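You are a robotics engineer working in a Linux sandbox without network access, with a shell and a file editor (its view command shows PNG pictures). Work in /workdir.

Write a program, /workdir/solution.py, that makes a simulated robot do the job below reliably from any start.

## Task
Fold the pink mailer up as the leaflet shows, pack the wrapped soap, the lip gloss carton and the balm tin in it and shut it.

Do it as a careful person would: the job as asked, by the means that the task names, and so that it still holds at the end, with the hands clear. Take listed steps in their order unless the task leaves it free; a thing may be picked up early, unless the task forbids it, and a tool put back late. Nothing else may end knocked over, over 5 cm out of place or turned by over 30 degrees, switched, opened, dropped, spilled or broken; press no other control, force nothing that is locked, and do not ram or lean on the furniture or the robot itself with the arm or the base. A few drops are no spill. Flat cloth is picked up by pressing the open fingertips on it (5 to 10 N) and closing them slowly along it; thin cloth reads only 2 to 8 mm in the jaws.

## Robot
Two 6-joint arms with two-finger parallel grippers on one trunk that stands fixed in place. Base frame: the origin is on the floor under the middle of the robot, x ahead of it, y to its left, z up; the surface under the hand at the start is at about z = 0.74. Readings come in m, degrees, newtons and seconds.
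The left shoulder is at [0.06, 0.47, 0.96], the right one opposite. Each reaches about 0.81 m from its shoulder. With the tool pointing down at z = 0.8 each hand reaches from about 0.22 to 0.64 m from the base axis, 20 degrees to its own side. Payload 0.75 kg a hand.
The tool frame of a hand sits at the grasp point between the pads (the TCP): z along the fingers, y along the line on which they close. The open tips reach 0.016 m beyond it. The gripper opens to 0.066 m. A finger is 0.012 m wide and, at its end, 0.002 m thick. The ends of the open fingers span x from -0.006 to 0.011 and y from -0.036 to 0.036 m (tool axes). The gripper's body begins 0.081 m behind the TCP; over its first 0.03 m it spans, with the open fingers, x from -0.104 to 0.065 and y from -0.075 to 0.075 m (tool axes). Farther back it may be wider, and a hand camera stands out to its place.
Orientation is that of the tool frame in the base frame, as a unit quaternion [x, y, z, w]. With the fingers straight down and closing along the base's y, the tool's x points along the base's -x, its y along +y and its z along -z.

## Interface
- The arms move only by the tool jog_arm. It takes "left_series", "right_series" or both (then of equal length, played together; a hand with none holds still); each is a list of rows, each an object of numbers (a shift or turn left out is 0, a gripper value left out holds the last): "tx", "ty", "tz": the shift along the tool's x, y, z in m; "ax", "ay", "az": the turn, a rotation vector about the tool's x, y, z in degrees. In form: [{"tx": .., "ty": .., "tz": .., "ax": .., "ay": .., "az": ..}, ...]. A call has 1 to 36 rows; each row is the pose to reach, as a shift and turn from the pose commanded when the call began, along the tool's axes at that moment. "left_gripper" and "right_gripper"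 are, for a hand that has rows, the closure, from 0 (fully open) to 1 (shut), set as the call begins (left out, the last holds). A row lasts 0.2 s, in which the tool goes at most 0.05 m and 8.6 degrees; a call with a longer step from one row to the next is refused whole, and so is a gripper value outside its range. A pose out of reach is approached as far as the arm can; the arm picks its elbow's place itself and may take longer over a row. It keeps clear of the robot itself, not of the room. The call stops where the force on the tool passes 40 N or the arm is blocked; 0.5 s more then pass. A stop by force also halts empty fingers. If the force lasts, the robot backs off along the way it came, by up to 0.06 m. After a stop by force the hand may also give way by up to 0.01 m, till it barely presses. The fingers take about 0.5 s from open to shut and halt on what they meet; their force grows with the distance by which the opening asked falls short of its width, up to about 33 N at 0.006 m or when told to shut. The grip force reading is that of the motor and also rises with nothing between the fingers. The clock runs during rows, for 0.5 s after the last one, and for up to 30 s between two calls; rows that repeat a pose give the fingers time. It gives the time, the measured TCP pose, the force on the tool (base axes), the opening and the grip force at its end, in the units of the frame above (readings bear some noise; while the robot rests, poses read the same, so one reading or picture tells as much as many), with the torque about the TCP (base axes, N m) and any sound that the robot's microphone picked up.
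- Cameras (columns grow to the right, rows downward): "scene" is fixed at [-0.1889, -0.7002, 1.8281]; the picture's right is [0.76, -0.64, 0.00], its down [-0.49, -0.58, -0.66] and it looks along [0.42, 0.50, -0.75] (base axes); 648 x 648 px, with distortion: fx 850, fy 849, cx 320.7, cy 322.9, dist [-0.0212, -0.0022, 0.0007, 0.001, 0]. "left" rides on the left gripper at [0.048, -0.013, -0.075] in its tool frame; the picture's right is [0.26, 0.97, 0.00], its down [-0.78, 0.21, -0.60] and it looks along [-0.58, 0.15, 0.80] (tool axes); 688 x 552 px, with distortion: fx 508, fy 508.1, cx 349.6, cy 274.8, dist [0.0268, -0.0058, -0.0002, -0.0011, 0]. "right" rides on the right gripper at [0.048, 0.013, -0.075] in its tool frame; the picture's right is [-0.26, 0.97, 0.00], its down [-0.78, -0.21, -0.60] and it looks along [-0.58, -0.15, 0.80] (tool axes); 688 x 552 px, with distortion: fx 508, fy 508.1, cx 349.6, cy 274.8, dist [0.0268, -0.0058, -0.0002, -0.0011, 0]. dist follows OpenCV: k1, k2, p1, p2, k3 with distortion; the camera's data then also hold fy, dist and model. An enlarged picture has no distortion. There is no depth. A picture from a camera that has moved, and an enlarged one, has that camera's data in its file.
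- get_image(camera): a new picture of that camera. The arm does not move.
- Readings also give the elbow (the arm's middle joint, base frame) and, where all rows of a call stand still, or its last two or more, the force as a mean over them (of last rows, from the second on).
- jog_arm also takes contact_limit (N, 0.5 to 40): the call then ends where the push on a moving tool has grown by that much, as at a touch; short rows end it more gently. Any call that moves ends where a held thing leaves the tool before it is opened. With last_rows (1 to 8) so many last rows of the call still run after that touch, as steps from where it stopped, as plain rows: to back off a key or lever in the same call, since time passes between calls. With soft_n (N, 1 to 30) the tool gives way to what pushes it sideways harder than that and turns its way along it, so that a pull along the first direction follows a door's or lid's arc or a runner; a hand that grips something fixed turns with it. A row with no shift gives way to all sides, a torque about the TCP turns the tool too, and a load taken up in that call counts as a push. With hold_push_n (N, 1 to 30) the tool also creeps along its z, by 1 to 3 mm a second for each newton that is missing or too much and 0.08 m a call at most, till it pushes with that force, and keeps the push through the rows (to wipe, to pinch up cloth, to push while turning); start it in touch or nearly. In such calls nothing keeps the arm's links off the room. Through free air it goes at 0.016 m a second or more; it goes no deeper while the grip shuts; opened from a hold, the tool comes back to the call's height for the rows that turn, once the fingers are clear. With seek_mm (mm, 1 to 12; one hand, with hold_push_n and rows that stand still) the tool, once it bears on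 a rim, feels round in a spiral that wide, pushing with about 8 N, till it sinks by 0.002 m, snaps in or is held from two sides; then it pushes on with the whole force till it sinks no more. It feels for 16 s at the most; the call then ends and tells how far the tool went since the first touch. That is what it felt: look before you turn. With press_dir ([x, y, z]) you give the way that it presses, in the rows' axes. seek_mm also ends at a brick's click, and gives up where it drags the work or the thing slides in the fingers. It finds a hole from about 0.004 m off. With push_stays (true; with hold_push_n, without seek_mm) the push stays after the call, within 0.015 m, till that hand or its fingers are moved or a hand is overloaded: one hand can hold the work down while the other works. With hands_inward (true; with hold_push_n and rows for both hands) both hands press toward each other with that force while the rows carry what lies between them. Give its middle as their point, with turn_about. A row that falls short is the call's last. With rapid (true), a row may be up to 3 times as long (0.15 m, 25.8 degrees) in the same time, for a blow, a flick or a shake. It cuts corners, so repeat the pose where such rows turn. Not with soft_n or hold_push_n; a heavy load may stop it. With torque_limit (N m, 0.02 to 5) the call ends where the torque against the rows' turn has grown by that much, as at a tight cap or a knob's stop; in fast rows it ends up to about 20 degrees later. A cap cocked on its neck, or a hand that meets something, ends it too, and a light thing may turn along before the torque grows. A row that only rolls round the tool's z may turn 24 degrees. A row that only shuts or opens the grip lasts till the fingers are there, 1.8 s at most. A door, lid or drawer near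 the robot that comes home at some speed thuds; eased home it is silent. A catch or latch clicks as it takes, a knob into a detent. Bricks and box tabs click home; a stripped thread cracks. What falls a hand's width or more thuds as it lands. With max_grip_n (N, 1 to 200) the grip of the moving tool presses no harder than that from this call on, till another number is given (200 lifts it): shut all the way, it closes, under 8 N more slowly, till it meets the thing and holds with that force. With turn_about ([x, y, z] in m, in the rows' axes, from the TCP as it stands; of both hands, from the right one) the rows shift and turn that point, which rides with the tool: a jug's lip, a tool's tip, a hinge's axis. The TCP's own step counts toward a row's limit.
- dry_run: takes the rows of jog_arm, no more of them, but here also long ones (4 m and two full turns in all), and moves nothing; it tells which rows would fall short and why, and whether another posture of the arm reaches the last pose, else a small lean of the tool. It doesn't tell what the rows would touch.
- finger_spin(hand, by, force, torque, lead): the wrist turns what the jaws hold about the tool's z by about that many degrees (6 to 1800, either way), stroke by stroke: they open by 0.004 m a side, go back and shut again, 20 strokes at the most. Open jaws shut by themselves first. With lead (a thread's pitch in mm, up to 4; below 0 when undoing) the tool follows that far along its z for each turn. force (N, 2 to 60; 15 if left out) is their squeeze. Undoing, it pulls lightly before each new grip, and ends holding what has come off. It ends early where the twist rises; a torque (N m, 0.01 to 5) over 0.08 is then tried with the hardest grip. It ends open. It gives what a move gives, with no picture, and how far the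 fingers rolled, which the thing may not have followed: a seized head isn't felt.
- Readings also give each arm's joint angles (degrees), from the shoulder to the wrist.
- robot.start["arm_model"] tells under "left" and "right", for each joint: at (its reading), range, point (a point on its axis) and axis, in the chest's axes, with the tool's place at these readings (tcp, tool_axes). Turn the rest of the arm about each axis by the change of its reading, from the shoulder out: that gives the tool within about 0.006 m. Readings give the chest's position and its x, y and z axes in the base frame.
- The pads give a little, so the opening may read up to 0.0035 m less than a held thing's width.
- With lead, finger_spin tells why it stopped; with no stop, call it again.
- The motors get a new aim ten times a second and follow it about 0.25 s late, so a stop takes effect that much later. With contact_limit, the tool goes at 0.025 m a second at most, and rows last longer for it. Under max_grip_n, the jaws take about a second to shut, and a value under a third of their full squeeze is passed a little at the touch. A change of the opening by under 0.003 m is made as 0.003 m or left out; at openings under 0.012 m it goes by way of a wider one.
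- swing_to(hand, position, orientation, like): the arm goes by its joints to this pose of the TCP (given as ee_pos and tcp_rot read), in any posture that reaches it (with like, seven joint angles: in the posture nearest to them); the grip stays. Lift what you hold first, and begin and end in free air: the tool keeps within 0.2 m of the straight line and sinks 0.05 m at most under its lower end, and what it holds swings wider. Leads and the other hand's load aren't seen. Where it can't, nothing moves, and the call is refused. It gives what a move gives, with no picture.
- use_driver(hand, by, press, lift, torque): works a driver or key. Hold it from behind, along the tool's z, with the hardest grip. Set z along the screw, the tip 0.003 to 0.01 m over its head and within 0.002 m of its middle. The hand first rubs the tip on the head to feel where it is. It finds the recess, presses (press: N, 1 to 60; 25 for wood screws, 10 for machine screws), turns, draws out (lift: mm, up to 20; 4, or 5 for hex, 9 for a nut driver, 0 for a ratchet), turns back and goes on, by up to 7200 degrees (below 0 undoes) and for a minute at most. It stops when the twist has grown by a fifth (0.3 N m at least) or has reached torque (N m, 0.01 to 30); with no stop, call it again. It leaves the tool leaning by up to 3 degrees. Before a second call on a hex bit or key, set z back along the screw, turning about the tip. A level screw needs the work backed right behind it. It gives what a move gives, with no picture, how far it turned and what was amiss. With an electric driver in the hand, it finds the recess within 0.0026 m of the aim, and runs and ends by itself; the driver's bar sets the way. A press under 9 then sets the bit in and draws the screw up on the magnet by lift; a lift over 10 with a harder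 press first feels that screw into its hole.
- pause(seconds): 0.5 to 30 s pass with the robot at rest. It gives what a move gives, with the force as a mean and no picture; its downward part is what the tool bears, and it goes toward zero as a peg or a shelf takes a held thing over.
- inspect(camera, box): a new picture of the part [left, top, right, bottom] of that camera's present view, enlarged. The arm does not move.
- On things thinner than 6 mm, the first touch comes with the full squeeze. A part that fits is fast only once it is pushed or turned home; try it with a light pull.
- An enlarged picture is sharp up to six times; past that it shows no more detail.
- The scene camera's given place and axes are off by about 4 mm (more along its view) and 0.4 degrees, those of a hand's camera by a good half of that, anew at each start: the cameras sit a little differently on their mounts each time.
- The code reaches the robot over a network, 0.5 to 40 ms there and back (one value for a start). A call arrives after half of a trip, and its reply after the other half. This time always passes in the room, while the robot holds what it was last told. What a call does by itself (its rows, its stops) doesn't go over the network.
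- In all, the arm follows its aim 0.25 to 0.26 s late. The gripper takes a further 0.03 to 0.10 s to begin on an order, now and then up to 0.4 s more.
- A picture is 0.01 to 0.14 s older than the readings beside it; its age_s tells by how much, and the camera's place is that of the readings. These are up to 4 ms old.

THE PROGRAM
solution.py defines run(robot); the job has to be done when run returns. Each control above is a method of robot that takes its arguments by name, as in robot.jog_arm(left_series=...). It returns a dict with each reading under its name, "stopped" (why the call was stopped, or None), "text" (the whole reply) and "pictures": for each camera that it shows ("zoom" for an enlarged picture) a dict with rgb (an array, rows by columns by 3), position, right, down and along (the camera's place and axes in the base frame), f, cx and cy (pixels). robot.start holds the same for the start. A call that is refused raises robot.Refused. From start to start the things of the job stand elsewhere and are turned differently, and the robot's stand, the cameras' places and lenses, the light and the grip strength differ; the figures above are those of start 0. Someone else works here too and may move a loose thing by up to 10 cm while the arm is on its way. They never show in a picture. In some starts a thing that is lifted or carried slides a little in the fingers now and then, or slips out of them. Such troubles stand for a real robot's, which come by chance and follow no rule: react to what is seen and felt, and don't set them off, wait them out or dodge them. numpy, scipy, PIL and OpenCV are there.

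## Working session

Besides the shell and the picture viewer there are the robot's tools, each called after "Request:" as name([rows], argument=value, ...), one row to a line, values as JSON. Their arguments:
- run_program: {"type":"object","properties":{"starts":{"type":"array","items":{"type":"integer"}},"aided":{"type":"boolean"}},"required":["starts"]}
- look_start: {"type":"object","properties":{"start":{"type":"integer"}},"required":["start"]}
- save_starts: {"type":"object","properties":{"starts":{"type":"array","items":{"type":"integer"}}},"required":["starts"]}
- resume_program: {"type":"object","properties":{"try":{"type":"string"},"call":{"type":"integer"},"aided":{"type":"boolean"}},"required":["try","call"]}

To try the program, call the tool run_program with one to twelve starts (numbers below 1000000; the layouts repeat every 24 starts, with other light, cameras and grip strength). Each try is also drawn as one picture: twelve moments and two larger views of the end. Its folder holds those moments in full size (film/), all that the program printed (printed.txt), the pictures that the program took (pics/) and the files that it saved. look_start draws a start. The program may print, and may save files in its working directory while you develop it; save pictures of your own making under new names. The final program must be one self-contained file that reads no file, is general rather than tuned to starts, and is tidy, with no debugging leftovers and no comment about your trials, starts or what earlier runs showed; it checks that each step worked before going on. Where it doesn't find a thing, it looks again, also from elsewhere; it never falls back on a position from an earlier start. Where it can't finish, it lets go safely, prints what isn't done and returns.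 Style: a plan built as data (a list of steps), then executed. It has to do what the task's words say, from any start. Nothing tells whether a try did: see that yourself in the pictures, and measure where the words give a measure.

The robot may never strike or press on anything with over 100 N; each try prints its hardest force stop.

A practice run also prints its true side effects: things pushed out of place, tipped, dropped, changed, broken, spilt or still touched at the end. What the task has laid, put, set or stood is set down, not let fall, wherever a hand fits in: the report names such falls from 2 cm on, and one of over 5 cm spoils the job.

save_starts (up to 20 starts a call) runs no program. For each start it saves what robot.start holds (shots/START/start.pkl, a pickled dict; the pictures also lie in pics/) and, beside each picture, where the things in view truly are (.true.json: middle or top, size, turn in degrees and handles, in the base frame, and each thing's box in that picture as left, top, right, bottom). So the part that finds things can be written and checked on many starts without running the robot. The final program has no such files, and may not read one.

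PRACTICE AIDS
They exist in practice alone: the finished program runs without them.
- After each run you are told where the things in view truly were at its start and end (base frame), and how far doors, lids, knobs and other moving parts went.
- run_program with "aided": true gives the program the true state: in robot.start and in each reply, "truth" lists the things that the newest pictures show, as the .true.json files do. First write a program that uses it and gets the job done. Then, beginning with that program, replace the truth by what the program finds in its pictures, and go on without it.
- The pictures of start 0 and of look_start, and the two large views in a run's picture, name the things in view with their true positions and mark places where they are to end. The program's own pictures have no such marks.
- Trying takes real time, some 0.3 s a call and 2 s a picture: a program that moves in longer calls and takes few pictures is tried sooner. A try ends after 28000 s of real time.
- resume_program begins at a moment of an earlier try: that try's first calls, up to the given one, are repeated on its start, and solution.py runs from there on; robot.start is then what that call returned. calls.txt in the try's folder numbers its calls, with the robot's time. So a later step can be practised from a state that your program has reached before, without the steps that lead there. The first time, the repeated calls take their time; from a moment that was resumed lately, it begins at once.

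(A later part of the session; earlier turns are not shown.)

```bash
cd /workdir; cat src/46_sight.py src/47_ways.py
```

```text
# ---------------------------------------------------------------- seeing the folded mailer

POSE_SLACK = {"x": 0.03, "y": 0.03, "yaw": 10}
PANEL_SIDES = {name: ConvexHull(panel[3]).equations for name, panel in PANELS.items()}


def rocked(degrees):
    """The mailer's pose when it is tipped back about the crease of its back wall."""
    R, point = turn(EX, -degrees), np.array([0, 0.0595, 0])
    return pose(R, point - R @ point)


def placed_panels(state):
    """The panels' poses in the base frame. A state holds x, y, yaw, rock and each crease's angle."""
    floor = flat(state["x"], state["y"], state["yaw"], TABLE) @ rocked(state["rock"])
    return np.array([floor @ T for T in panel_poses(state).values()])


def panel_edges():
    """Points on the panels' outlines: their panels, places and directions."""
    parts = [along_polygon(panel[3], 5 * MM, 3 * MM) for panel in PANELS.values()]
    owner = np.concatenate([np.full(len(points), k) for k, (points, _) in enumerate(parts)])
    return owner, *(np.insert(np.vstack(rows), 2, 0, 1) for rows in zip(*parts))


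EDGE_OWNER, EDGE_POINTS, EDGE_ALONG = panel_edges()


def carry(poses, points):
    """Points, each taken along by its own pose."""
    return np.einsum("nij,nj->ni", poses[:, :3, :3], points) + poses[:, :3, 3]


def first_hit(poses, rays):
    """For rays from the origin: the first panel that they meet (-1 if none), and at what multiple of their length."""
    nearest, which = np.full(len(rays), np.inf), np.full(len(rays), -1)
    for k, (T, sides) in enumerate(zip(poses, PANEL_SIDES.values())):
        eye, ways = inv(T)[:3, 3], rays @ T[:3, :3]
        far = (CARD * (eye[2] > 0) - eye[2]) / (ways[:, 2] + 1e-12)
        hit = (((eye + far[:, None] * ways)[:, :2] @ sides[:, :2].T + sides[:, 2]).max(1) < 0) & (far < nearest) & (far > 0)
        nearest[hit], which[hit] = far[hit], k
    return which, nearest


class Sight:
    """A picture, with its camera's true pose, to which the mailer's model is fitted."""

    def __init__(self, picture, camera, balls=()):
        self.picture, self.seeing = picture, inv(camera)
        pink_map(picture)
        self.logs = np.log(cv2.GaussianBlur(picture["rgb"].astype(np.float32), (0, 0), 1.1) + 20)
        self.free = np.ones(picture["light"].shape, np.float32)
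        for *centre, radius in balls:
            point = apply(self.seeing, centre)
            size = int((radius + 0.012) * picture["f"] / point[2])
            cv2.circle(self.free, np.clip(pixels(picture, point), -5000, 5000).astype(int).tolist(), size, 0, -1)
        self.trust = self.free * np.clip((picture["light"] - 0.13) / 0.12, 0, 1)
        self.card = (np.clip((picture["hue"] - 0.6) / 0.25, -1, 1) * self.trust).astype(np.float32)

    def ignore_fingers(self, mount):
        """Leave out the open fingers before a hand's camera."""
        for side in (-1, 1):
            corners = np.array([(x, side * y, z) for z, xs, ys in ((18, (-4, 10), (31, 38)), (-35, (-24, 22), (35, 60))) for x in xs for y in ys])
            outline = np.clip(pixels(self.picture, apply(inv(mount), corners * MM)), -3000, 3000).astype(np.int32)
            cv2.fillConvexPoly(self.free, cv2.convexHull(outline), 0)

    def shape(self, poses):
        """The part of the picture that the panels cover."""
        mask = np.zeros(self.card.shape, np.uint8)
        for T, (*_, outline) in zip(poses, PANELS.values()):
            corners = pixels(self.picture, apply(T, np.insert(outline, 2, CARD * (T[:3, 2] @ T[:3, 3] < 0), 1)))
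            cv2.fillPoly(mask, [np.round(np.clip(corners, -3000, 3000) * 8).astype(np.int32)], 1, shift=3)
        return mask

    def edges(self, poses):
        """The edges that show: panels, points on them, picture places, outward normals, and which are the rim."""
        toward = np.einsum("ki,ki->k", poses[:, :3, 2], poses[:, :3, 3]) / np.linalg.norm(poses[:, :3, 3], axis=1)
        own = poses[EDGE_OWNER]
        local = EDGE_POINTS + np.outer(toward[EDGE_OWNER] < 0, CARD * EZ)
        points = carry(own, local)
        at = pixels(self.picture, points)
        normal = (pixels(self.picture, carry(own, local + 1e-4 * EDGE_ALONG)) - at)[:, ::-1] * (1, -1)
        normal *= np.sign(toward[EDGE_OWNER, None]) / (np.linalg.norm(normal, axis=1, keepdims=True) + 1e-12)
        beside = points + np.insert(normal, 2, 0, 1) * 3 * MM
        which, far = first_hit(poses, np.vstack([points, beside]))
        behind, beyond = which[len(at):], far[len(at):]
        step = np.einsum("ni,ni->n", own[:, :3, 2], beside * np.minimum(beyond, 9)[:, None] - points)
        same = (abs(np.einsum("ni,ni->n", own[:, :3, 2], poses[behind, :3, 2])) > 0.93) & (abs(step) < 2.5 * MM)
        shown = (far[:len(at)] > 0.9975) & (beyond > 0.99) & ~same & (abs(toward[EDGE_OWNER]) > 0.06)
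        shown &= in_view(self.picture, at, 8) & (sample(self.free, at[None])[0] > 0.9)
        return EDGE_OWNER[shown], local[shown], at[shown], normal[shown], behind[shown] < 0

    def contrast(self, at, normal, steps):
        """How fast the colour changes across edges, at steps along their normals."""
        places, along = at[:, None] + steps[:, None] * normal[:, None], normal[:, None, ::-1] * (1, -1)
        change = sum(sample(self.logs, places + k * along + normal[:, None]) - sample(self.logs, places + k * along - normal[:, None])
                     for k in (-3, 0, 3))
        return np.linalg.norm(change, axis=2) / 3

    def merit(self, state):
        """How well a state explains the card's area and its inner edges, in square pixels."""
        poses = self.seeing @ placed_panels(state)
        _, _, at, normal, rim = self.edges(poses)
        merit = float((self.card * self.shape(poses)).sum())
        if (~rim).any():
            strength = self.contrast(at[~rim], normal[~rim], np.array([-2.0, 0, 2])).max(1)
            merit += 30 * (np.minimum(strength / 0.14, 1) - 0.45).sum()
        return merit

    def match(self, state, span):
        """Where the model's edges are seen, within a span of pixels."""
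        owner, local, at, normal, rim = self.edges(self.seeing @ placed_panels(state))
        if not len(at):
            return owner, local, at, normal, rim
        steps = np.arange(-span, span + 0.01, 0.5)
        places = at[:, None] + steps[:, None] * normal[:, None]
        pink = sample(self.picture["hue"], places) - 0.6
        leaves = (pink > 0) & (np.roll(pink, -1, 1) <= 0) & (steps < span) & (sample(self.trust, places) > 0.5)
        strength = self.contrast(at, normal, steps)
        peaks = (strength == ndimage.maximum_filter1d(strength, 5)) & (strength > 0.07) & (abs(steps) < span)
        worth = np.where(rim[:, None], leaves, peaks * np.minimum(strength, 0.3)) * np.exp(-(steps / span) ** 2)
        found = worth.max(1) > 0
        seen = at + (steps[worth.argmax(1)] + 0.25 * rim)[:, None] * normal
        return owner[found], local[found], seen[found], normal[found], rim[found]

    def refine(self, state, slack, spans):
        """Fit the quantities named in slack, each held to its present value as loosely as given."""
        names, scale = list(slack), np.array(list(slack.values()), float)
        start, x = np.array([state[name] for name in names]), np.zeros(len(slack))

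        def moved(x):
            return {**state, **dict(zip(names, start + x * scale))}

        def misses(x):
            points = carry((self.seeing @ placed_panels(moved(x)))[owner], local)
            return ((pixels(self.picture, points) - seen) * normal).sum(1) / max(span / 4, 1)
        for span in spans:
            owner, local, seen, normal, rim = self.match(moved(x), span)
            for _ in range(2):
                miss = misses(x)
                J = np.array([misses(x + 0.01 * step) - miss for step in np.eye(len(x))]) / 0.01
                weight = np.where(rim, 0.3, 0.12) / (1 + miss ** 2)
                x = x - np.linalg.solve(J * weight @ J.T + np.eye(len(x)), J * weight @ miss + x)
        return moved(x)

    def locate(self, state, reach, turns):
        """The place and yaw, near those of a state, at which the model covers the card best."""
        step, best = 4, (-np.inf, state)
        middle = np.array([state["x"], state["y"], TABLE + 0.03])
        J = (pixels(self.picture, apply(self.seeing, middle + np.eye(3)[:2] * MM)) - pixels(self.picture, apply(self.seeing, middle))) / MM
        pad = int(reach * abs(J).max() / step) + 1
        card = cv2.copyMakeBorder(cv2.resize(self.card, None, fx=1 / step, fy=1 / step, interpolation=cv2.INTER_AREA),
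                                  pad, pad, pad, pad, cv2.BORDER_CONSTANT)
        for yaw in state["yaw"] + np.array(turns):
            mask = self.shape(self.seeing @ placed_panels({**state, "yaw": yaw})).astype(np.float32)
            fit = cv2.matchTemplate(card, cv2.resize(mask, None, fx=1 / step, fy=1 / step, interpolation=cv2.INTER_AREA), cv2.TM_CCORR)
            x, y = middle[:2] + (np.array(cv2.minMaxLoc(fit)[3]) - pad) * step @ np.linalg.inv(J)
            best = max(best, (fit.max(), {**state, "x": x, "y": y, "yaw": yaw}), key=lambda option: option[0])
        return best[1]

    def fit(self, state, slack, doubtful=()):
        """The state that the picture shows. Doubtful angles are searched over their whole range."""
        def polished(state):
            for name in doubtful:
                other = max(({**state, name: angle} for angle in range(-20, 125, 5)), key=self.merit)
                state = other if self.merit(other) > self.merit(state) + 12 * abs(other[name] - state[name]) ** 0.8 else state
            return self.refine(state, slack, (12, 8, 5, 3, 3))
        options = [state, self.locate(state, 0.13, range(-32, 33, 4))]
        return polished(max((polished(self.refine(option, slack, (16, 10))) for option in options), key=self.merit))

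    def agrees(self, state):
        """Whether enough of the model's rim is seen where the model has it."""
        count = self.edges(self.seeing @ placed_panels(state))[4].sum()
        self.share = self.match(state, 3)[4].sum() / max(count, 1), count  # dev
        return count > 50 and self.match(state, 3)[4].sum() > 0.65 * count




# ---------------------------------------------------------------- ways through free air

STAND_X, STAND_Z, BOARD_Y, BOARD_Z, CLEARANCE = 0.18, 0.83, -0.02, 0.765, 0.025


def free_bounds(blank):
    """How far ahead and aside the room counts as free; the leaflet stands behind the blank."""
    return max(0.585, blank[0, 3] + 0.275), max(0.65, blank[1, 3] + 0.53)


def room_gap(arm, balls, bounds):
    """The gap between an arm's balls and the robot's stand, its shoulder and the bounds of the room."""
    x, y, z, radius = np.moveaxis(balls, -1, 0)
    shoulder = np.hypot(x - arm.shoulder[0], y - arm.shoulder[1]) - 0.085
    shoulder[..., 1 - FOREARM_BALLS:] = 1
    gaps = np.maximum(x - STAND_X, z - STAND_Z), shoulder, bounds[0] + 0.25 * (z - TABLE) - x, bounds[1] - abs(y)
    return (np.min(gaps, 0) - radius).min(-1)


def work_gap(balls, panels, others):
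    """The gap between balls and the table, the board, the mailer's panels and other balls."""
    centres, radius = balls[..., :3], balls[..., 3]
    gaps = [centres[..., 2] - TABLE, np.maximum(centres[..., 1] - BOARD_Y, centres[..., 2] - BOARD_Z),
            (np.linalg.norm(centres[..., None, :] - others[:, :3], axis=-1) - others[:, 3]).min(-1)]
    for name, T in panels.items():
        points, sides = apply(inv(T), centres), PANEL_SIDES[name]
        beside = np.maximum((points[..., :2] @ sides[:, :2].T + sides[:, 2]).max(-1), 0)
        gaps.append(np.hypot(beside, points[..., 2] - CARD / 2) - CARD / 2)
    return (np.min(gaps, 0) - radius).min(-1)


def find_way(arm, goal, gap, middle):
    """Poses that lead a hand to a goal by even turns of its joints, as clear as the way's ends allow.

    The gaps are a function of rows of joint angles; detours lead up and away from the given middle."""
    ends, stops = [arm.tool(arm.aim), goal], [parked(arm.name)]
    for T in ends:
        away = unit((T[:3, 3] - middle) * (1, 1, 0) + 1e-6)
        upright = facing(np.degrees(np.arctan2(*(T[:3, 3] - arm.shoulder)[1::-1])), 0)
        upright = upright @ turn(EZ, yaw_of(upright.T @ T[:3, :3]))
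        for draw, out in ((0, 0), (0.04, 0), (0.08, 0), (0.03, 0.05)):
            for rise, share in ((0, 0), (0.05, 0), (0.11, 0), (0.11, 0.5), (0.19, 0), (0.19, 0.7)):
                place = T[:3, 3] - draw * T[:3, 2] + out * away + rise * EZ
                stops.append(pose(blend(T, pose(upright), share)[:3, :3], place))
    stops = ends + [T for T in stops if arm.margin(T) > 6 and arm.solve(T)[2] < 150]
    joints = np.array([arm.aim] + [arm.solve(T) for T in stops[1:]])
    lengths = np.linalg.norm((joints[:, None] - joints) * (7, 7, 6, 2.5, 3.5, 1.5), axis=2) * MM
    costs, tested, at_ends = lengths + 0.03, np.zeros(lengths.shape, bool), gap(joints[:2])
    for _ in range(300):
        before, way = dijkstra(costs, indices=0, return_predecessors=True)[1], [1]
        while way[0]:
            way.insert(0, before[way[0]])
        legs = [leg for leg in zip(way, way[1:]) if not tested[leg]]
        if not legs:
            break
        for i, j in legs:
            rows = np.linspace(joints[i], joints[j], int(lengths[i, j] / 0.02) + 3)
            places = np.array([arm.tool(q)[:3, 3] for q in rows])
            allowed = [at + 0.2 * np.linalg.norm(places - T[:3, 3], axis=1)[:, None] for at, T in zip(at_ends, ends)]
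            lack = np.maximum(np.minimum(CLEARANCE, np.min(allowed, 0)) - gap(rows), 0).max()
            costs[i, j] += 15 * lack + 2500 * lack ** 2
            tested[i, j] = True
    return [stops[k] for k in way[1:]]
```

```bash
cd /workdir; cat src/48_items.py src/50_survey.py src/55_job.py
```

```text
# ---------------------------------------------------------------- finding the things to pack

def oblong(length, width):
    return np.array([(-1, -1), (1, -1), (1, 1), (-1, 1)]) * (length / 2, width / 2) * MM


ITEM_OUTLINES = {"soap": oblong(75, 48), "carton": oblong(95, 22),
                 "tin": 24 * MM * np.array([turn(EZ, angle)[:2, 0] for angle in range(0, 360, 15)])}
ITEM_HEIGHT, BOARD_TOP = 18 * MM, TABLE + 6 * MM


def likeness(picture, item):
    """From -1 to 1, how much each pixel looks like an item; glare turns any of them white."""
    def rise(x, low, high):
        return np.clip((x - low) / (high - low), 0, 1)
    smooth = cv2.GaussianBlur(picture["rgb"].astype(np.float32), (0, 0), 0.8) + 8
    red, blue = np.log(smooth[..., 0] / smooth[..., 1]), np.log(smooth[..., 2] / smooth[..., 1])
    light = smooth.max(2) / np.percentile(smooth.max(2), 92)
    white = rise(blue, -0.29, -0.2) * rise(red, 0.3, 0.22) * rise(light, 0.5, 0.68)
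    green = rise(red, 0.03, -0.04) * rise(blue + red, -0.08, -0.16) * rise(light, 0.12, 0.2)
    purple = rise(blue - 0.6 * red, -0.03, 0.04) * rise(red, 0.06, 0.16)
    alike = {"soap": np.maximum(green, white * (1 - purple)), "carton": np.maximum(purple, white * (1 - green)),
             "tin": white * (1 - np.maximum(green, purple))}[item]
    return (2 * cv2.morphologyEx(alike, cv2.MORPH_CLOSE, np.ones((5, 5))) - 1).astype(np.float32)


def spot(picture, camera, item, middle, reach, yaws):
    """The best place for an item's top within a reach (x, y) of a middle: how sure it is (up to 1), x, y and yaw."""
    step = max(reach) / 130 + 0.6 * MM
    half, counts = int(0.075 / step), (np.array(reach) / step).astype(int)
    grid = np.stack(np.meshgrid(*[np.arange(-n - half, n + half + 1) * step for n in counts], [0], indexing="ij"), -1)[:, :, 0]
    seen = apply(inv(camera), middle + grid)
    at = pixels(picture, seen)
    view = sample(likeness(picture, item), at) * (in_view(picture, at) & (seen[..., 2] > 0.02))
    way = camera[:3, 3] - middle
    foot = way[:2] / way[2] * ITEM_HEIGHT * (item != "tin")
    best = (-1, *middle[:2], 0)
    for yaw in yaws[:1] if item == "tin" else yaws:
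        top = ITEM_OUTLINES[item] @ turn(EZ, yaw)[:2, :2].T
        shapes = np.zeros((2, 2 * half + 1, 2 * half + 1), np.float32)
        for shape, corners in zip(shapes, (top, np.vstack([top, top + foot]))):
            cv2.fillConvexPoly(shape, cv2.convexHull(np.round((corners / step + half)[:, ::-1] * 16).astype(np.int32)), 1, shift=4)
        inside, ring = shapes.sum(0), (cv2.distanceTransform((1 - shapes[1]).astype(np.uint8), cv2.DIST_L2, 3) < 0.009 / step) - shapes[1]
        fit = cv2.matchTemplate(view, (inside / inside.sum() - ring / ring.sum()) / 2, cv2.TM_CCORR)
        place = np.array(np.unravel_index(fit.argmax(), fit.shape))
        best = max(best, (fit.max(), *(middle[:2] + (place - counts) * step), yaw))
    return best


# ---------------------------------------------------------------- getting to know the place

def survey_poses(arm, blank, chance, count=6):
    """Poses of varied joint angles from which a hand's camera sees the flat blank, in the order of a short tour."""
    def roomy(T):
        if arm.margin(T) < 8 or arm.solve(T)[2] > 142:
            return False
        balls = arm.body(arm.solve(T)) - (0, 0, 0.03, 0)
        return room_gap(arm, balls, free_bounds(blank)) > 0.03 and (balls[:, 2] - balls[:, 3]).min() > TABLE + 0.04

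    def distance(q, others):
        return min(np.linalg.norm((q - other) * (1.5, 1.5, 1.5, 1, 1.5, 0.5)) for other in others)
    options = []
    for _ in range(3000):
        u, v, swing, tilt, roll, away = chance.uniform((-0.09, -0.04, -50, 0, -100, 0.21), (0.09, 0.13, 50, 55, 100, 0.42))
        target = apply(blank, (u, v, 0))
        R = facing(np.degrees(np.arctan2(*(target - arm.shoulder)[1::-1])) + swing, tilt, roll)
        sight = R @ arm.camera[:3, 2]
        T = pose(R, target - away * sight - R @ arm.camera[:3, 3])
        if sight[2] < -0.6 and roomy(T) and abs(arm.solve(T)[3]) < 75:
            options.append((arm.solve(T), away))
    tour, chosen = [arm.solve(parked(arm.name))], [np.mean([q for q, _ in options], 0)] if options else []
    for _ in range(min(count, len(options))):
        chosen.append(max(options, key=lambda option: distance(option[0], chosen) / option[1] ** 1.5)[0])
    chosen = chosen[1:]
    while chosen:
        tour.append(chosen.pop(int(np.argmin([distance(q, tour[-1:]) for q in chosen]))))
    return [arm.tool(q) for q in tour[1:]]


def enlarged(rig, camera, points, margin):
    """An enlarged scene picture of some points and a margin round them."""
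    whole = rig.robot.start["pictures"]["scene"]
    seen, size = apply(inv(camera), points), len(whole["rgb"])
    at = pixels(whole, seen)
    side = min(np.ptp(at, axis=0).max() + 2 * margin * whole["f"] / seen[:, 2].mean(), size)
    corner = np.clip((at.min(0) + at.max(0) - side) / 2, 0, size - side)
    return rig.robot.inspect(camera="scene", box=[int(x) for x in (*corner, *(corner + side))])["pictures"]["zoom"]


def blank_in_scene(rig):
    """The flat blank's pose as the scene camera has it; the hands get out of the way if they hide it."""
    for shifts in ((0, 0), (-0.07, 0.05), (0.08, 0.1)):
        rig.glide({arm.name: shift(shifts[0], -arm.sense * shifts[1], shifts[1]) @ arm.home for arm in rig.arms.values()})
        blank, share = find_blank(rig.picture("scene"))
        if share > 0.2:
            return blank
    raise Trouble("the flat mailer was not found")


def hand_views(rig, arm, blank, chance):
    """Views of the flat blank by a hand's camera, whose mount is measured on the way."""
    pictures, views = [], []
    for T in survey_poses(arm, blank, chance):
        rig.glide({arm.name: T})
        pictures.append(rig.picture(arm.name))
        seen, match = fit_blank(pictures[-1], inv(arm.tool() @ arm.camera) @ blank)
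        if len(match[0]) > 60:
            views.append((arm, arm.joints - arm.offset, seen, match))
    if pictures:
        arm.camera = fit_mount(pictures, arm.camera)
    rig.glide({arm.name: parked(arm.name)})
    return views


def survey(rig):
    """Calibrate both arms and all cameras on the flat blank; give its pose and the scene camera's."""
    rig.anchor()
    chance, camera = np.random.default_rng(0), camera_pose(rig.robot.start["pictures"]["scene"])
    rough = blank_in_scene(rig)
    for _ in range(4):
        rig.glide({name: parked(name) for name in HANDS})
        views = [hand_views(rig, arm, rough, chance) for arm in rig.arms.values()]
        before, rough = rough, blank_in_scene(rig)
        distance, angle = apart(before, rough)
        if distance > 0.003 or angle > 1 or min(map(len, views)) < 4:
            continue
        blank, offsets, spread = calibrate(rig.arms, sum(views, []), rough)
        for name, arm in rig.arms.items():
            change = offsets[name] - arm.offset
            arm.offset, arm.aim, arm.joints = offsets[name], arm.aim + change, arm.joints + change
        rig.cal = (len(sum(views, [])), spread)  # dev
        if spread < 1:
            picture = enlarged(rig, camera, apply(rough, np.insert(OUTLINE, 2, 0, 1)), 0.02)
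            seen, _ = fit_blank(picture, inv(camera) @ rough, slack=(0.003, 0.005), spans=(7, 4, 3))
            return blank, flat(*blank[:2, 3], yaw_of(blank), TABLE) @ inv(seen)
    raise Trouble("the arms could not be calibrated on the flat mailer")


# ---------------------------------------------------------------- poses at the mailer
# From here on, places on the mailer are given in mm in its own frame.

def between(x, table):
    """A row of a table, interpolated at x in its first column."""
    table = np.array(table, float)
    return [np.interp(x, table[:, 0], column) for column in table.T[1:]]


def tip_corners(finger, opening):
    return np.array([(x, side * (opening / 2 + y), TIP_Z) for x in (-0.0016, 0.008) for y in (0, 0.0025)
                     for side in ((finger,) if finger else (-1, 1))])


def fingertip(point, R, finger=0, opening=0.0, toward=-EZ):
    """The tool pose in which a fingertip, coming in the given direction, just touches a point."""
    corners = tip_corners(finger, opening * MM)
    middle = corners.mean(0)
    return pose(R, np.array(point) * MM - R @ middle - toward * ((corners - middle) @ R.T @ toward).max())


def pushing(panel, angles, spot, R, finger=0, opening=0.0, gap=0.0):
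    """The tool pose with a fingertip on a panel's outer face, and the way that it pushes."""
    T = panel_poses(angles)[panel]
    return fingertip(apply(T, np.array([*spot, -gap]) * MM) / MM, R, finger, opening, T[:3, 2]), T[:3, 2]


def pinching(panel, angles, along, height, roll, lean=0.0):
    """The tool pose with a panel between the jaws, their tips at a height above its crease."""
    _, point, out, _ = PANELS[panel]
    R = turn(EZ, lean) @ facing(np.degrees(np.arctan2(-out[1], -out[0])), 90, roll)
    tips = point + (out * height + abs(out[[1, 0, 2]]) * along) * MM
    return panel_poses(angles)[panel] @ pose(R, tips - R @ tip(0))


def up(mm):
    return shift(z=mm * MM)


def back(T, mm):
    """A tool pose drawn back along the fingers."""
    return T @ shift(z=-mm * MM)


class Job:
    """The rig, what is known of the mailer, and moves given in the mailer's frame."""

    def __init__(self, rig, blank, camera):
        self.rig, self.box, self.rock, self.camera = rig, blank, 0.0, camera
        self.bounds = free_bounds(blank)
        self.angles = {name: 0.0 for name in PANELS if name != "floor"}
        self.loose = {name for name in self.angles if not name.endswith(("outer wall", "wall top", "inner wall"))}
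        self.locked, self.lifted, self.packed, self.touched = set(), set(), set(), False

    def lock(self, side):
        """A side has clicked home, which fixes its walls and ears."""
        fixed = {f"{side} {name}": angle for name, angle in (
            ("outer wall", 90), ("wall top", 90), ("inner wall", 90), ("front ear", 90), ("back ear", 90))}
        self.angles.update(fixed, **{"front wall": 87, "back wall": 88})
        self.loose -= set(fixed)
        self.locked.add(side)

    # ---- looking

    def state(self):
        return dict(self.angles, x=self.box[0, 3], y=self.box[1, 3], yaw=yaw_of(self.box), rock=self.rock)

    def panels(self):
        return dict(zip(PANELS, placed_panels(self.state())))

    def scene_sight(self, margin=0.1):
        corners = np.vstack([apply(T, np.insert(PANELS[name][3], 2, 0, 1)) for name, T in self.panels().items()])
        balls = [ball for arm in self.rig.arms.values() for ball in (
            *arm.body(arm.joints, arm.opening), *np.linspace([*arm.chain(arm.joints)[1][2], 0.05], [*arm.shoulder, 0.07], 6))]
        return Sight(enlarged(self.rig, self.camera, corners, margin), self.camera, balls)

    def hand_picture(self, hand):
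        """A picture by a hand's camera, and that camera's pose."""
        arm = self.rig.arms[hand]
        return self.rig.picture(hand), arm.tool() @ arm.camera

    def hover(self, hand, target, away):
        """Point a hand's camera at a place from as steeply above as the arm allows."""
        arm = self.rig.arms[hand]
        heading = np.degrees(np.arctan2(*(target - arm.shoulder)[1::-1]))
        poses = [pose(R, target - away * R @ arm.camera[:3, 2] - R @ arm.camera[:3, 3])
                 for R in (facing(heading, tilt) for tilt in range(-15, 50, 5))]
        self.travel(hand, max(poses, key=lambda T: min(arm.margin(T), 12)), 66)
        return self.hand_picture(hand)

    def sights(self):
        """Views of the mailer, from the scene camera and then from either hand."""
        yield self.scene_sight()
        yield self.scene_sight(0.3)
        for hand in HANDS:
            sight = Sight(*self.hover(hand, self.box[:3, 3], 0.5))
            sight.ignore_fingers(self.rig.arms[hand].camera)
            self.park(hand)
            yield sight

    def look(self, *doubtful):
        """Find how the mailer lies and how its creases stand, doubting the named ones most."""
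        doubtful = [name for name in doubtful if name.split()[0] not in self.locked or name in self.loose]
        for sight in self.sights():
            state = self.state()
            for names in (doubtful, sorted({"rock", *doubtful, *self.loose})):
                slack = {**POSE_SLACK, **dict.fromkeys(self.loose, 3), **dict.fromkeys(names, 12)}
                state = sight.fit(state, slack, names)
                self.seen = sight, state  # dev
                if sight.agrees(state):
                    self.box = flat(state["x"], state["y"], state["yaw"], self.box[2, 3])
                    self.angles = {name: state[name] for name in self.angles}
                    self.rock = state["rock"] if state["rock"] > 8 else 0.0
                    return
        raise Trouble("the mailer could not be made out")

    def confirm(self):
        """Make sure that the mailer has not been moved while a hand was on its way to it."""
        sight, state = self.scene_sight(), self.state()
        seen = sight.refine(sight.locate(state, 0.13, range(-32, 33, 4)), POSE_SLACK, (12, 8, 5, 3))
        moved = np.hypot(seen["x"] - state["x"], seen["y"] - state["y"]) + 0.002 * abs(seen["yaw"] - state["yaw"])
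        if moved > 0.018 and sight.merit(seen) > 1.04 * sight.merit(state):
            self.box = flat(seen["x"], seen["y"], seen["yaw"], self.box[2, 3])
            raise Trouble("the mailer was moved")

    def look_closely(self, hand):
        """Refine the flat blank's place with a hand's camera."""
        picture, camera = self.hand_picture(hand)
        seen, match = fit_blank(picture, inv(camera) @ self.box, slack=(0.003, 0.01), spans=(35, 20, 10, 5, 3))
        if len(match[0]) > 25:
            middle = match[0].mean(0)
            self.box = self.box @ shift((apply(inv(self.box) @ camera @ seen, middle) - middle)[0])

    # ---- moving

    def place(self, station):
        return flat(np.interp(self.bounds[0], (0.585, 0.675), station[:2]), *station[2:], self.box[2, 3])

    def ease(self, hand, poses, box=None):
        """How well a hand gets to poses: its least margin, in degrees to the joints' limits or in mm to the room."""
        arm, box = self.rig.arms[hand], self.box if box is None else box
        margin = min(arm.margin(box @ T) for T in poses)
        if margin < 0:
            return margin
        joints = np.array([arm.solve(box @ T) for T in poses])
        return min(margin, 162 - joints[:, 2].max(), room_gap(arm, np.array([*map(arm.body, joints)]), self.bounds).min() / MM + 12)

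    def miss(self, hand):
        """How far a hand is from where it was sent, in mm along the base's axes."""
        arm = self.rig.arms[hand]
        return (arm.tool()[:3, 3] - arm.tool(arm.aim)[:3, 3]) / MM

    def check_place(self, hand, within):
        if np.linalg.norm(self.miss(hand)) > within:
            raise Trouble(f"something is in the {hand} hand's way")

    def take(self, hand, thing):
        """Shut a hand on the card."""
        self.check_place(hand, 12)
        self.jaws(hand, 0)
        self.check_grip(hand, thing)

    def check_grip(self, hand, thing, least=0.8, most=7):
        if not least < self.rig.arms[hand].opening / MM < most:
            raise Trouble(f"the {hand} hand has no hold of the {thing}")

    def at(self, hand):
        arm = self.rig.arms[hand]
        return inv(self.box) @ arm.tool(arm.aim)

    def bearing(self, hand, u=0, v=0):
        """The heading from a hand's shoulder to a place."""
        way = apply(self.box, (u * MM, v * MM, 0)) - self.rig.arms[hand].shoulder
        return np.degrees(np.arctan2(way[1], way[0])) - yaw_of(self.box)

    def travel(self, hand, goal, opening=None):
        """Take a hand through free air to a pose in the base frame."""
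        def gap(rows):
            balls = np.array([arm.body(q, width) for q in rows])
            return np.column_stack([room_gap(arm, balls, self.bounds), work_gap(balls, panels, other.body(other.aim, other.opening))])
        arm, other, panels = self.rig.arms[hand], self.rig.arms[OTHER[hand]], self.panels()
        width = arm.opening if opening is None else opening * MM
        self.rig.reach(hand, goal)
        if not self.rig.glide({hand: find_way(arm, goal, gap, self.box[:3, 3])}, jaws={} if opening is None else {hand: width}):
            raise Trouble(f"the {hand} hand was stopped on its way")
        self.check_place(hand, 14)

    def go(self, hand, T, opening=None):
        self.travel(hand, self.box @ T, opening)
        if not self.touched:
            self.confirm()

    def reach_through(self, hand, *poses, **options):
        """Go straight through poses in the base frame."""
        if not self.rig.line({hand: poses}, **options):
            raise Trouble(f"the {hand} hand was stopped")

    def carry(self, grips, way, **options):
        """Take the mailer through poses, with hands that hold it as given."""
        self.move({hand: [inv(self.box) @ T @ grip for T in way] for hand, grip in grips.items()}, **options)
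        self.box = way[-1]

    def move(self, ways, forces=None, **options):
        forces = {hand: np.broadcast_to(rows, (len(ways[hand]), 3)) @ self.box[:3, :3].T for hand, rows in (forces or {}).items()}
        self.touched = True
        if not self.rig.line({hand: [self.box @ T for T in way] for hand, way in ways.items()}, forces=forces, **options):
            raise Trouble(f"the {' and '.join(ways)} hand was stopped")

    def line(self, hand, *poses, forces=None, opening=None, **options):
        jaws = {} if opening is None else {hand: opening * MM}
        self.move({hand: poses}, None if forces is None else {hand: forces}, jaws=jaws, **options)

    def jaws(self, hand, opening, **options):
        return self.rig.jaws({hand: opening * MM}, **options)

    def push_through(self, hand, contacts, force, speed=0.07):
        """Follow contacts (a pose and the way that it pushes), allowing for the card's force."""
        self.line(hand, *[T for T, _ in contacts], forces=[way * force for _, way in contacts], speed=speed)

    def hold_down(self, hand, spot, R, force):
        """Pin the mailer to the table with shut fingers."""
        self.go(hand, fingertip((*spot, 40), R), opening=0)
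        self.line(hand, fingertip((*spot, 9), R), free=True)
        self.line(hand, fingertip((*spot, -1), R), speed=0.02)
        self.rig.press({hand: force})

    def let_up(self, hand, height=30):
        self.line(hand, up(4) @ self.at(hand), up(height) @ self.at(hand), forces=np.zeros(3), speed=0.12)

    def grip(self, hand, force):
        """Shut the jaws until they stand still, and tell their opening."""
        arm, before = self.rig.arms[hand], np.inf
        while before - arm.opening > MM:
            before = arm.opening
            self.jaws(hand, 0, max_grip_n=force, wait=4)
        return arm.opening / MM

    def park(self, *hands):
        for hand in hands:
            arm = self.rig.arms[hand]
            if apart(arm.tool(arm.aim), arm.home)[0] > 0.01:
                self.travel(hand, arm.home)

    def let_go(self):
        """Release what the hands hold, and take them away."""
        for hand in sorted(HANDS, key=lambda hand: self.rig.arms[hand].shut and self.rig.arms[hand].opening > MM):
            arm = self.rig.arms[hand]
            if apart(arm.tool(), arm.home)[0] < 0.03:
                continue
            self.rig.recover([hand])
            if arm.shut and arm.opening > MM:
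                self.jaws(hand, arm.opening / MM + 22, max_grip_n=200)
            ways = [up(rise) @ back(arm.tool(arm.aim), draw) for draw, rise in ((50, 10), (30, 20), (10, 40), (0, 0))]
            self.rig.line({hand: max(ways, key=lambda T: min(arm.margin(T), 3))})
        for hand in HANDS:
            try:
                self.park(hand)
            except Trouble:
                self.rig.recover([hand])
                self.park(hand)

    def wait(self, seconds):
        self.rig.note(self.rig.robot.pause(seconds=seconds))
```

```bash
cd /workdir; sed -n 1,270p src/60_steps.py
```

```text
# ---------------------------------------------------------------- the steps

SETTING_TIME = 9                           # seconds that a crease is held to make it stay
EAR_FOLDED = 62

# Where the mailer lies for each part of the work, so that both hands reach it:
# x (on a near and on a far table), y and yaw.
WALL_STATION = (0.385, 0.385, 0.185, -45)
TURNING_PLACE = (0.37, 0.25)
EAR_STATION = {"left": (0.395, 0.41, 0.22, -95), "right": (0.375, 0.40, 0.22, 88)}
ROLL_STATION = (0.355, 0.39, 0.11, -88)
PACKING_STATION = (0.35, 0.38, 0.10, -27)

HANDLES = {"left lid wing": (-136, 192), "left back ear": (-145, 86)}    # where flaps are taken at their edges


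def spanning(flap, roll, angle, height, opening):
    """The tool pose with one fingertip on the card and the other outside a flap's edge, tilted by an angle."""
    R, (u, v) = facing(180, angle, roll), HANDLES[flap]
    return pose(R, np.array([u + 62, v, height]) * MM - R @ tip(int(np.sign(R[0, 1])), opening * MM))


def scooping(flap, inside, height):
    """The tool pose with the lower finger so far inside a flap's edge."""
    R, (u, v) = facing(0, 52, -90), HANDLES[flap]
    return fingertip((u + inside, v, height), R, -int(np.sign(R[2, 1])), 30)


def holding(flap, wall=0, angle=38, lean=0):
    return pinching(flap, {"back wall": wall, flap: angle}, HANDLES[flap][1], 30, -90, lean)


def lift_ease(job, flap, roll, box=None):
    return job.ease("left", [spanning(flap, roll, *way, 66) for way in ((-2, 70), (-2, 0), (35, 0), (35, 60))], box)


def take_ease(job, flap, box=None):
    return job.ease("left", [scooping(flap, -16, 45), scooping(flap, -16, 3), holding(flap)], box)


def lift_flap(job, flap):
    """Pinch a flap between its edge and the card, and bend it up far enough to get a finger under it."""
    def span(*way):
        return spanning(flap, roll, *way)
    roll = max((-90, 90), key=lambda roll: lift_ease(job, flap, roll) - roll / 30)
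    job.go("left", span(-2, 40, 66), opening=66)
    job.look_closely("left")
    job.line("left", span(-2, 8, 66), free=True)
    job.rig.settle("left")
    job.look_closely("left")
    job.line("left", span(-2, 1, 66), speed=0.012)
    job.rig.press({"left": 18})
    height = 1 + (job.at("left")[2, 3] - span(-2, 1, 66)[2, 3]) / MM
    job.line("left", span(-2, height, 61), opening=0, max_grip_n=9, wait=2, speed=0.012)
    job.note("pinch")
    job.line("left", *[span(angle, height, 61) for angle in (10, 20, 28, 35)], speed=0.03)
    job.note("bent")
    job.wait(2)
    job.line("left", span(35, height + 2, 66), forces=np.zeros(3), opening=66, max_grip_n=200, wait=1)
    job.line("left", span(35, 45, 66))
    job.angles[flap] = 17


def take_flap(job, flap):
    """Slide a finger under a lifted flap and grip it."""
    job.go("left", scooping(flap, -16, 40), opening=30)
    job.line("left", scooping(flap, -14, 3), free=True)
    job.line("left", scooping(flap, 22, 4))
    job.line("left", holding(flap), opening=0, wait=3)
    job.note("gripped")
    job.check_grip("left", flap)


def leave_flap(job, flap):
    job.jaws("left", 30)
    job.line("left", scooping(flap, 15, 8), scooping(flap, -16, 10), scooping(flap, -16, 40), speed=0.1)
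    job.angles[flap] = 19


def on_free_table(job, T):
    """A pose of the flat blank, shifted away from the leaflet and the board as far as needed."""
    corners = np.insert(OUTLINE, 2, 0, 1)
    far = max(apply(job.box, corners)[:, 0].max(), job.bounds[0] + 0.02)
    return shift(min(0, far - apply(T, corners)[:, 0].max()), max(0, -0.015 - apply(T, corners)[:, 1].min())) @ T


def slide_blank(job, flap, goal):
    start = on_free_table(job, job.box)
    way = [on_free_table(job, blend(start, goal, s)) for s in np.linspace(0, 1, 9)[:-1]]
    job.carry({"left": holding(flap)}, [up(3) @ T for T in way] + [goal], speed=0.06)
    job.check_grip("left", flap)
    job.note("there")


def fetch_blank(job):
    """Where the hand cannot get at the lid's wing, slide the blank by an ear to where it can."""
    wing, ear = HANDLES

    def wing_ease(box):
        return min(max(lift_ease(job, wing, roll, box) for roll in (-90, 90)), take_ease(job, wing, box))
    if wing_ease(job.box) > 11:
        return
    places = [on_free_table(job, job.place((x - 0.025, x, y, yaw))) for x in (0.37, 0.39) for y in (0.15, 0.19, 0.23) for yaw in (-72, -66, -60, -54)]
    goal = max(places, key=lambda box: min(wing_ease(box), take_ease(job, ear, box) + 4))
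    job.note(f"goal {goal[:2,3]*1000} {yaw_of(goal):.0f} {wing_ease(goal):.0f} {take_ease(job, ear, goal):.0f}")
    if job.angles[ear] < 12:
        lift_flap(job, ear)
    take_flap(job, ear)
    slide_blank(job, ear, goal)
    leave_flap(job, ear)


def rock_blank(job):
    """Start the back wall's crease by the wing, then lay the lid down so that the floor tips up."""
    wing = "left lid wing"

    def grip(wall):
        return holding(wing, wall, *between(wall, [(0, 38, 0), (15, 34, -25), (35, 25, -55), (60, 15, -72), (120, 10, -72)]))
    first = job.angles["back wall"]
    if first < 12:
        take_flap(job, wing)
        slide_blank(job, wing, job.place(WALL_STATION))
    else:
        start = holding(wing, first, job.angles[wing], -28)
        job.go("left", back(start, 45), opening=50)
        job.line("left", start)
        job.take("left", wing)
    job.hold_down("right", (65, -25), facing(job.bearing("right", 65, -25), 42), 22)
    walls = np.linspace(first, 105, 17)[1:]
    job.line("left", *map(grip, walls), forces=[3 * panel_poses({"back wall": wall})["lid"][:3, 2] for wall in walls], speed=0.08)
    job.note(105)
    job.wait(4)
    job.line("left", grip(90), grip(75), grip(62), holding(wing, 55, 18, -55), holding(wing, 48, 20, -40),
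             holding(wing, 44, 22, -28), forces=np.zeros(3), speed=0.1)
    job.angles["back wall"] = 44
    job.let_up("right")
    job.park("right")
    job.check_grip("left", wing)
    job.line("left", *[holding(wing, wall, 42 - wall / 2.2, -28) for wall in (34, 24, 14, 5)], speed=0.08)
    job.note("laid")
    job.rock = 44
    leave_flap(job, wing)


def raise_front_wall(job):
    def grip(angle, rock=0.0, height=30):
        return rocked(rock) @ pinching("front wall", {"front wall": angle}, 25, height, 90, 5)
    first, rock = job.angles["front wall"], job.rock
    job.go("left", grip(first, rock, 90), opening=66)
    job.line("left", grip(first, rock))
    job.take("left", "front wall")
    job.line("left", *[grip(first + (60 - first) * s, rock * (1 - s)) for s in np.linspace(0, 1, 7)[1:]],
             *[grip(angle) for angle in np.linspace(60, 140, 9)[1:]], forces=-3 * EZ, speed=0.07)
    job.angles["front wall"], job.rock = 75, 0.0
    job.wait(SETTING_TIME)
    job.line("left", *[grip(angle) for angle in (128, 116, 104, 92, 84)], forces=np.zeros(3), speed=0.07)
    job.jaws("left", 40)
    job.line("left", grip(84, height=85), speed=0.1)


def raise_back_wall(job):
    def contact(angle, gap=0.0):
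        heading, tilt, u, v = between(angle, [(45, -46, 85, -48, 202), (90, -58, 65, 15, 175), (118, -58, 40, 25, 160),
                                              (132, -58, 22, 25, 125), (140, -58, 12, 25, 108)])
        return pushing("lid", {"back wall": angle, "lid": 3 * (v > 122)}, (u, v), facing(heading, tilt, -90), gap=gap)
    first = job.angles["back wall"]
    job.hold_down("right", (160, -25), facing(job.bearing("right", 160, -25) + 13, 37), 24)
    job.go("left", back(contact(first, 18)[0], 75), opening=0)
    job.line("left", contact(first, 16)[0], speed=0.08)
    job.push_through("left", [contact(angle) for angle in np.linspace(first, 140, 15)], 5)
    job.push_through("left", [contact(140)], 8)
    job.note(140)
    job.wait(SETTING_TIME)
    job.push_through("left", [contact(angle) for angle in np.linspace(140, 70, 8)], 1)
    job.angles["back wall"] = 86
    job.let_up("right")


def turn_mailer(job, station):
    start, station, arm = job.box, job.place(station), job.rig.arms["left"]
    place = TURNING_PLACE if job.angles["left outer wall"] < 45 else (start[:2, 3] + station[:2, 3]) / 2
    options = []
    for roll in (90, -90):
        grip = pinching("front wall", job.angles, 0, 25, roll)
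        for change in (yaw_of(station) - yaw_of(start)) % 360 - np.array([0, 360]):
            way = [flat(*place, yaw_of(start) + change * s, start[2, 3] + 0.008) for s in np.linspace(0, 1, 13)]
            way = [up(8) @ start, *way, up(8) @ station, station]
            options.append((min(25, *[arm.margin(T @ grip) for T in way]) - abs(change) / 60, grip, way))
    _, grip, way = max(options, key=lambda option: option[0])
    job.go("left", back(grip, 60), opening=40)
    job.line("left", grip)
    job.take("left", "front wall")
    job.carry({"left": grip}, way, speed=0.08)
    job.jaws("left", 40)
    job.line("left", back(grip, 50), speed=0.12)


def inward(side, swing=0.0):
    """The heading across the mailer from one of its sides, swung toward the lid."""
    return 90 + SENSE[side] * (90 - swing)


def fold_ears(job, side):
    sense = SENSE[side]

    def contact(wall, angle, gap=0.0):
        ear = f"{side} {wall} ear"
        swing, = between(angle, [(0, -8), (90, 10), (140, 15)] if wall == "back" else [(0, 10), (140, 0)])
        tilt, height = between(angle, [(25, 55, 30), (70, 46, 20)])
        spot = (sense * 136, (59.5 + height) * (1 if wall == "back" else -1))
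        return pushing(ear, {**job.angles, ear: angle}, spot, facing(inward(side, swing), tilt, -90 * sense), gap=gap)
    job.hold_down("right", (-sense * 145, -8), facing(inward(OTHER[side], 0), 32), 18)
    for wall in ("back", "front"):
        first = job.angles[f"{side} {wall} ear"]
        if first > EAR_FOLDED:
            continue
        start = contact(wall, 0, 14)[0]
        job.go("left", shift(sense * 0.025) @ start, opening=0)
        job.line("left", start, speed=0.08)
        job.push_through("left", [contact(wall, angle) for angle in np.linspace(0, 143, 11)], 3.5)
        job.note(143)
        job.wait(SETTING_TIME)
        job.push_through("left", [contact(wall, angle) for angle in np.linspace(130, 65, 5)], 0)
        job.angles[f"{side} {wall} ear"] = 85
        job.line("left", up(15) @ shift(sense * 0.03) @ job.at("left"), speed=0.12)
    job.let_up("right")


def straighten_lid(job):
    """Stand the back wall upright and flatten the wing, so that the side walls pass."""
    def grip(wall, wing):
        return pinching("left lid wing", {**job.angles, "back wall": wall, "left lid wing": wing}, 190, 28, -90, -25)
    first = grip(job.angles["back wall"], job.angles["left lid wing"])
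    job.hold_down("right", (145, -8), facing(180, 32), 20)
    job.go("left", back(first, 45), opening=60)
    job.line("left", first)
    job.take("left", "left lid wing")
    job.line("left", grip(90, 5), grip(99, -10), grip(99, -27), speed=0.06)
    job.note("pushed")
    job.wait(3)
    job.line("left", grip(96, -12), grip(88, -3), speed=0.05)
    job.jaws("left", 40)
    job.line("left", back(job.at("left"), 45), speed=0.12)
    job.angles.update({"back wall": 87, "left lid wing": 0})
    job.let_up("right")


def side_angles(side, outer, roll=0.0):
    return {f"{side} outer wall": outer, f"{side} wall top": 0.55 * roll, f"{side} inner wall": 0.45 * roll}


def side_axes(side, tilt, lean):
    return turn(EX, lean) @ facing(inward(side), tilt, 90 * SENSE[side])


def side_contact(side, outer, roll=0.0, opening=0.0, gap=0.0):
    """The inner fingertip on a side's flap, with its outer wall raised and its inner wall rolled by these angles."""
    R = side_axes(side, *between(outer + roll, [(15, 46, 0), (45, 55, 0), (90, 36, 0), (135, 22, 10), (180, 12, 22)]))
    return pushing(f"{side} inner wall", side_angles(side, outer, roll), (SENSE[side] * 207, -8), R,
                   int(np.sign(-SENSE[side] * R[0, 1])), opening, gap)


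def steadying(side, angle):
    """The other hand's grip on the front wall while a side is folded."""
    return pinching("front wall", {"front wall": angle}, -SENSE[side] * 35, 30, -90 * SENSE[side], -22 * SENSE[side])


def get_under_side(job, side):
    """Tip the mailer by its front wall, and put the fingers under the side's flap."""
    sense, holder, held = SENSE[side], OTHER[side], job.at(OTHER[side])
```

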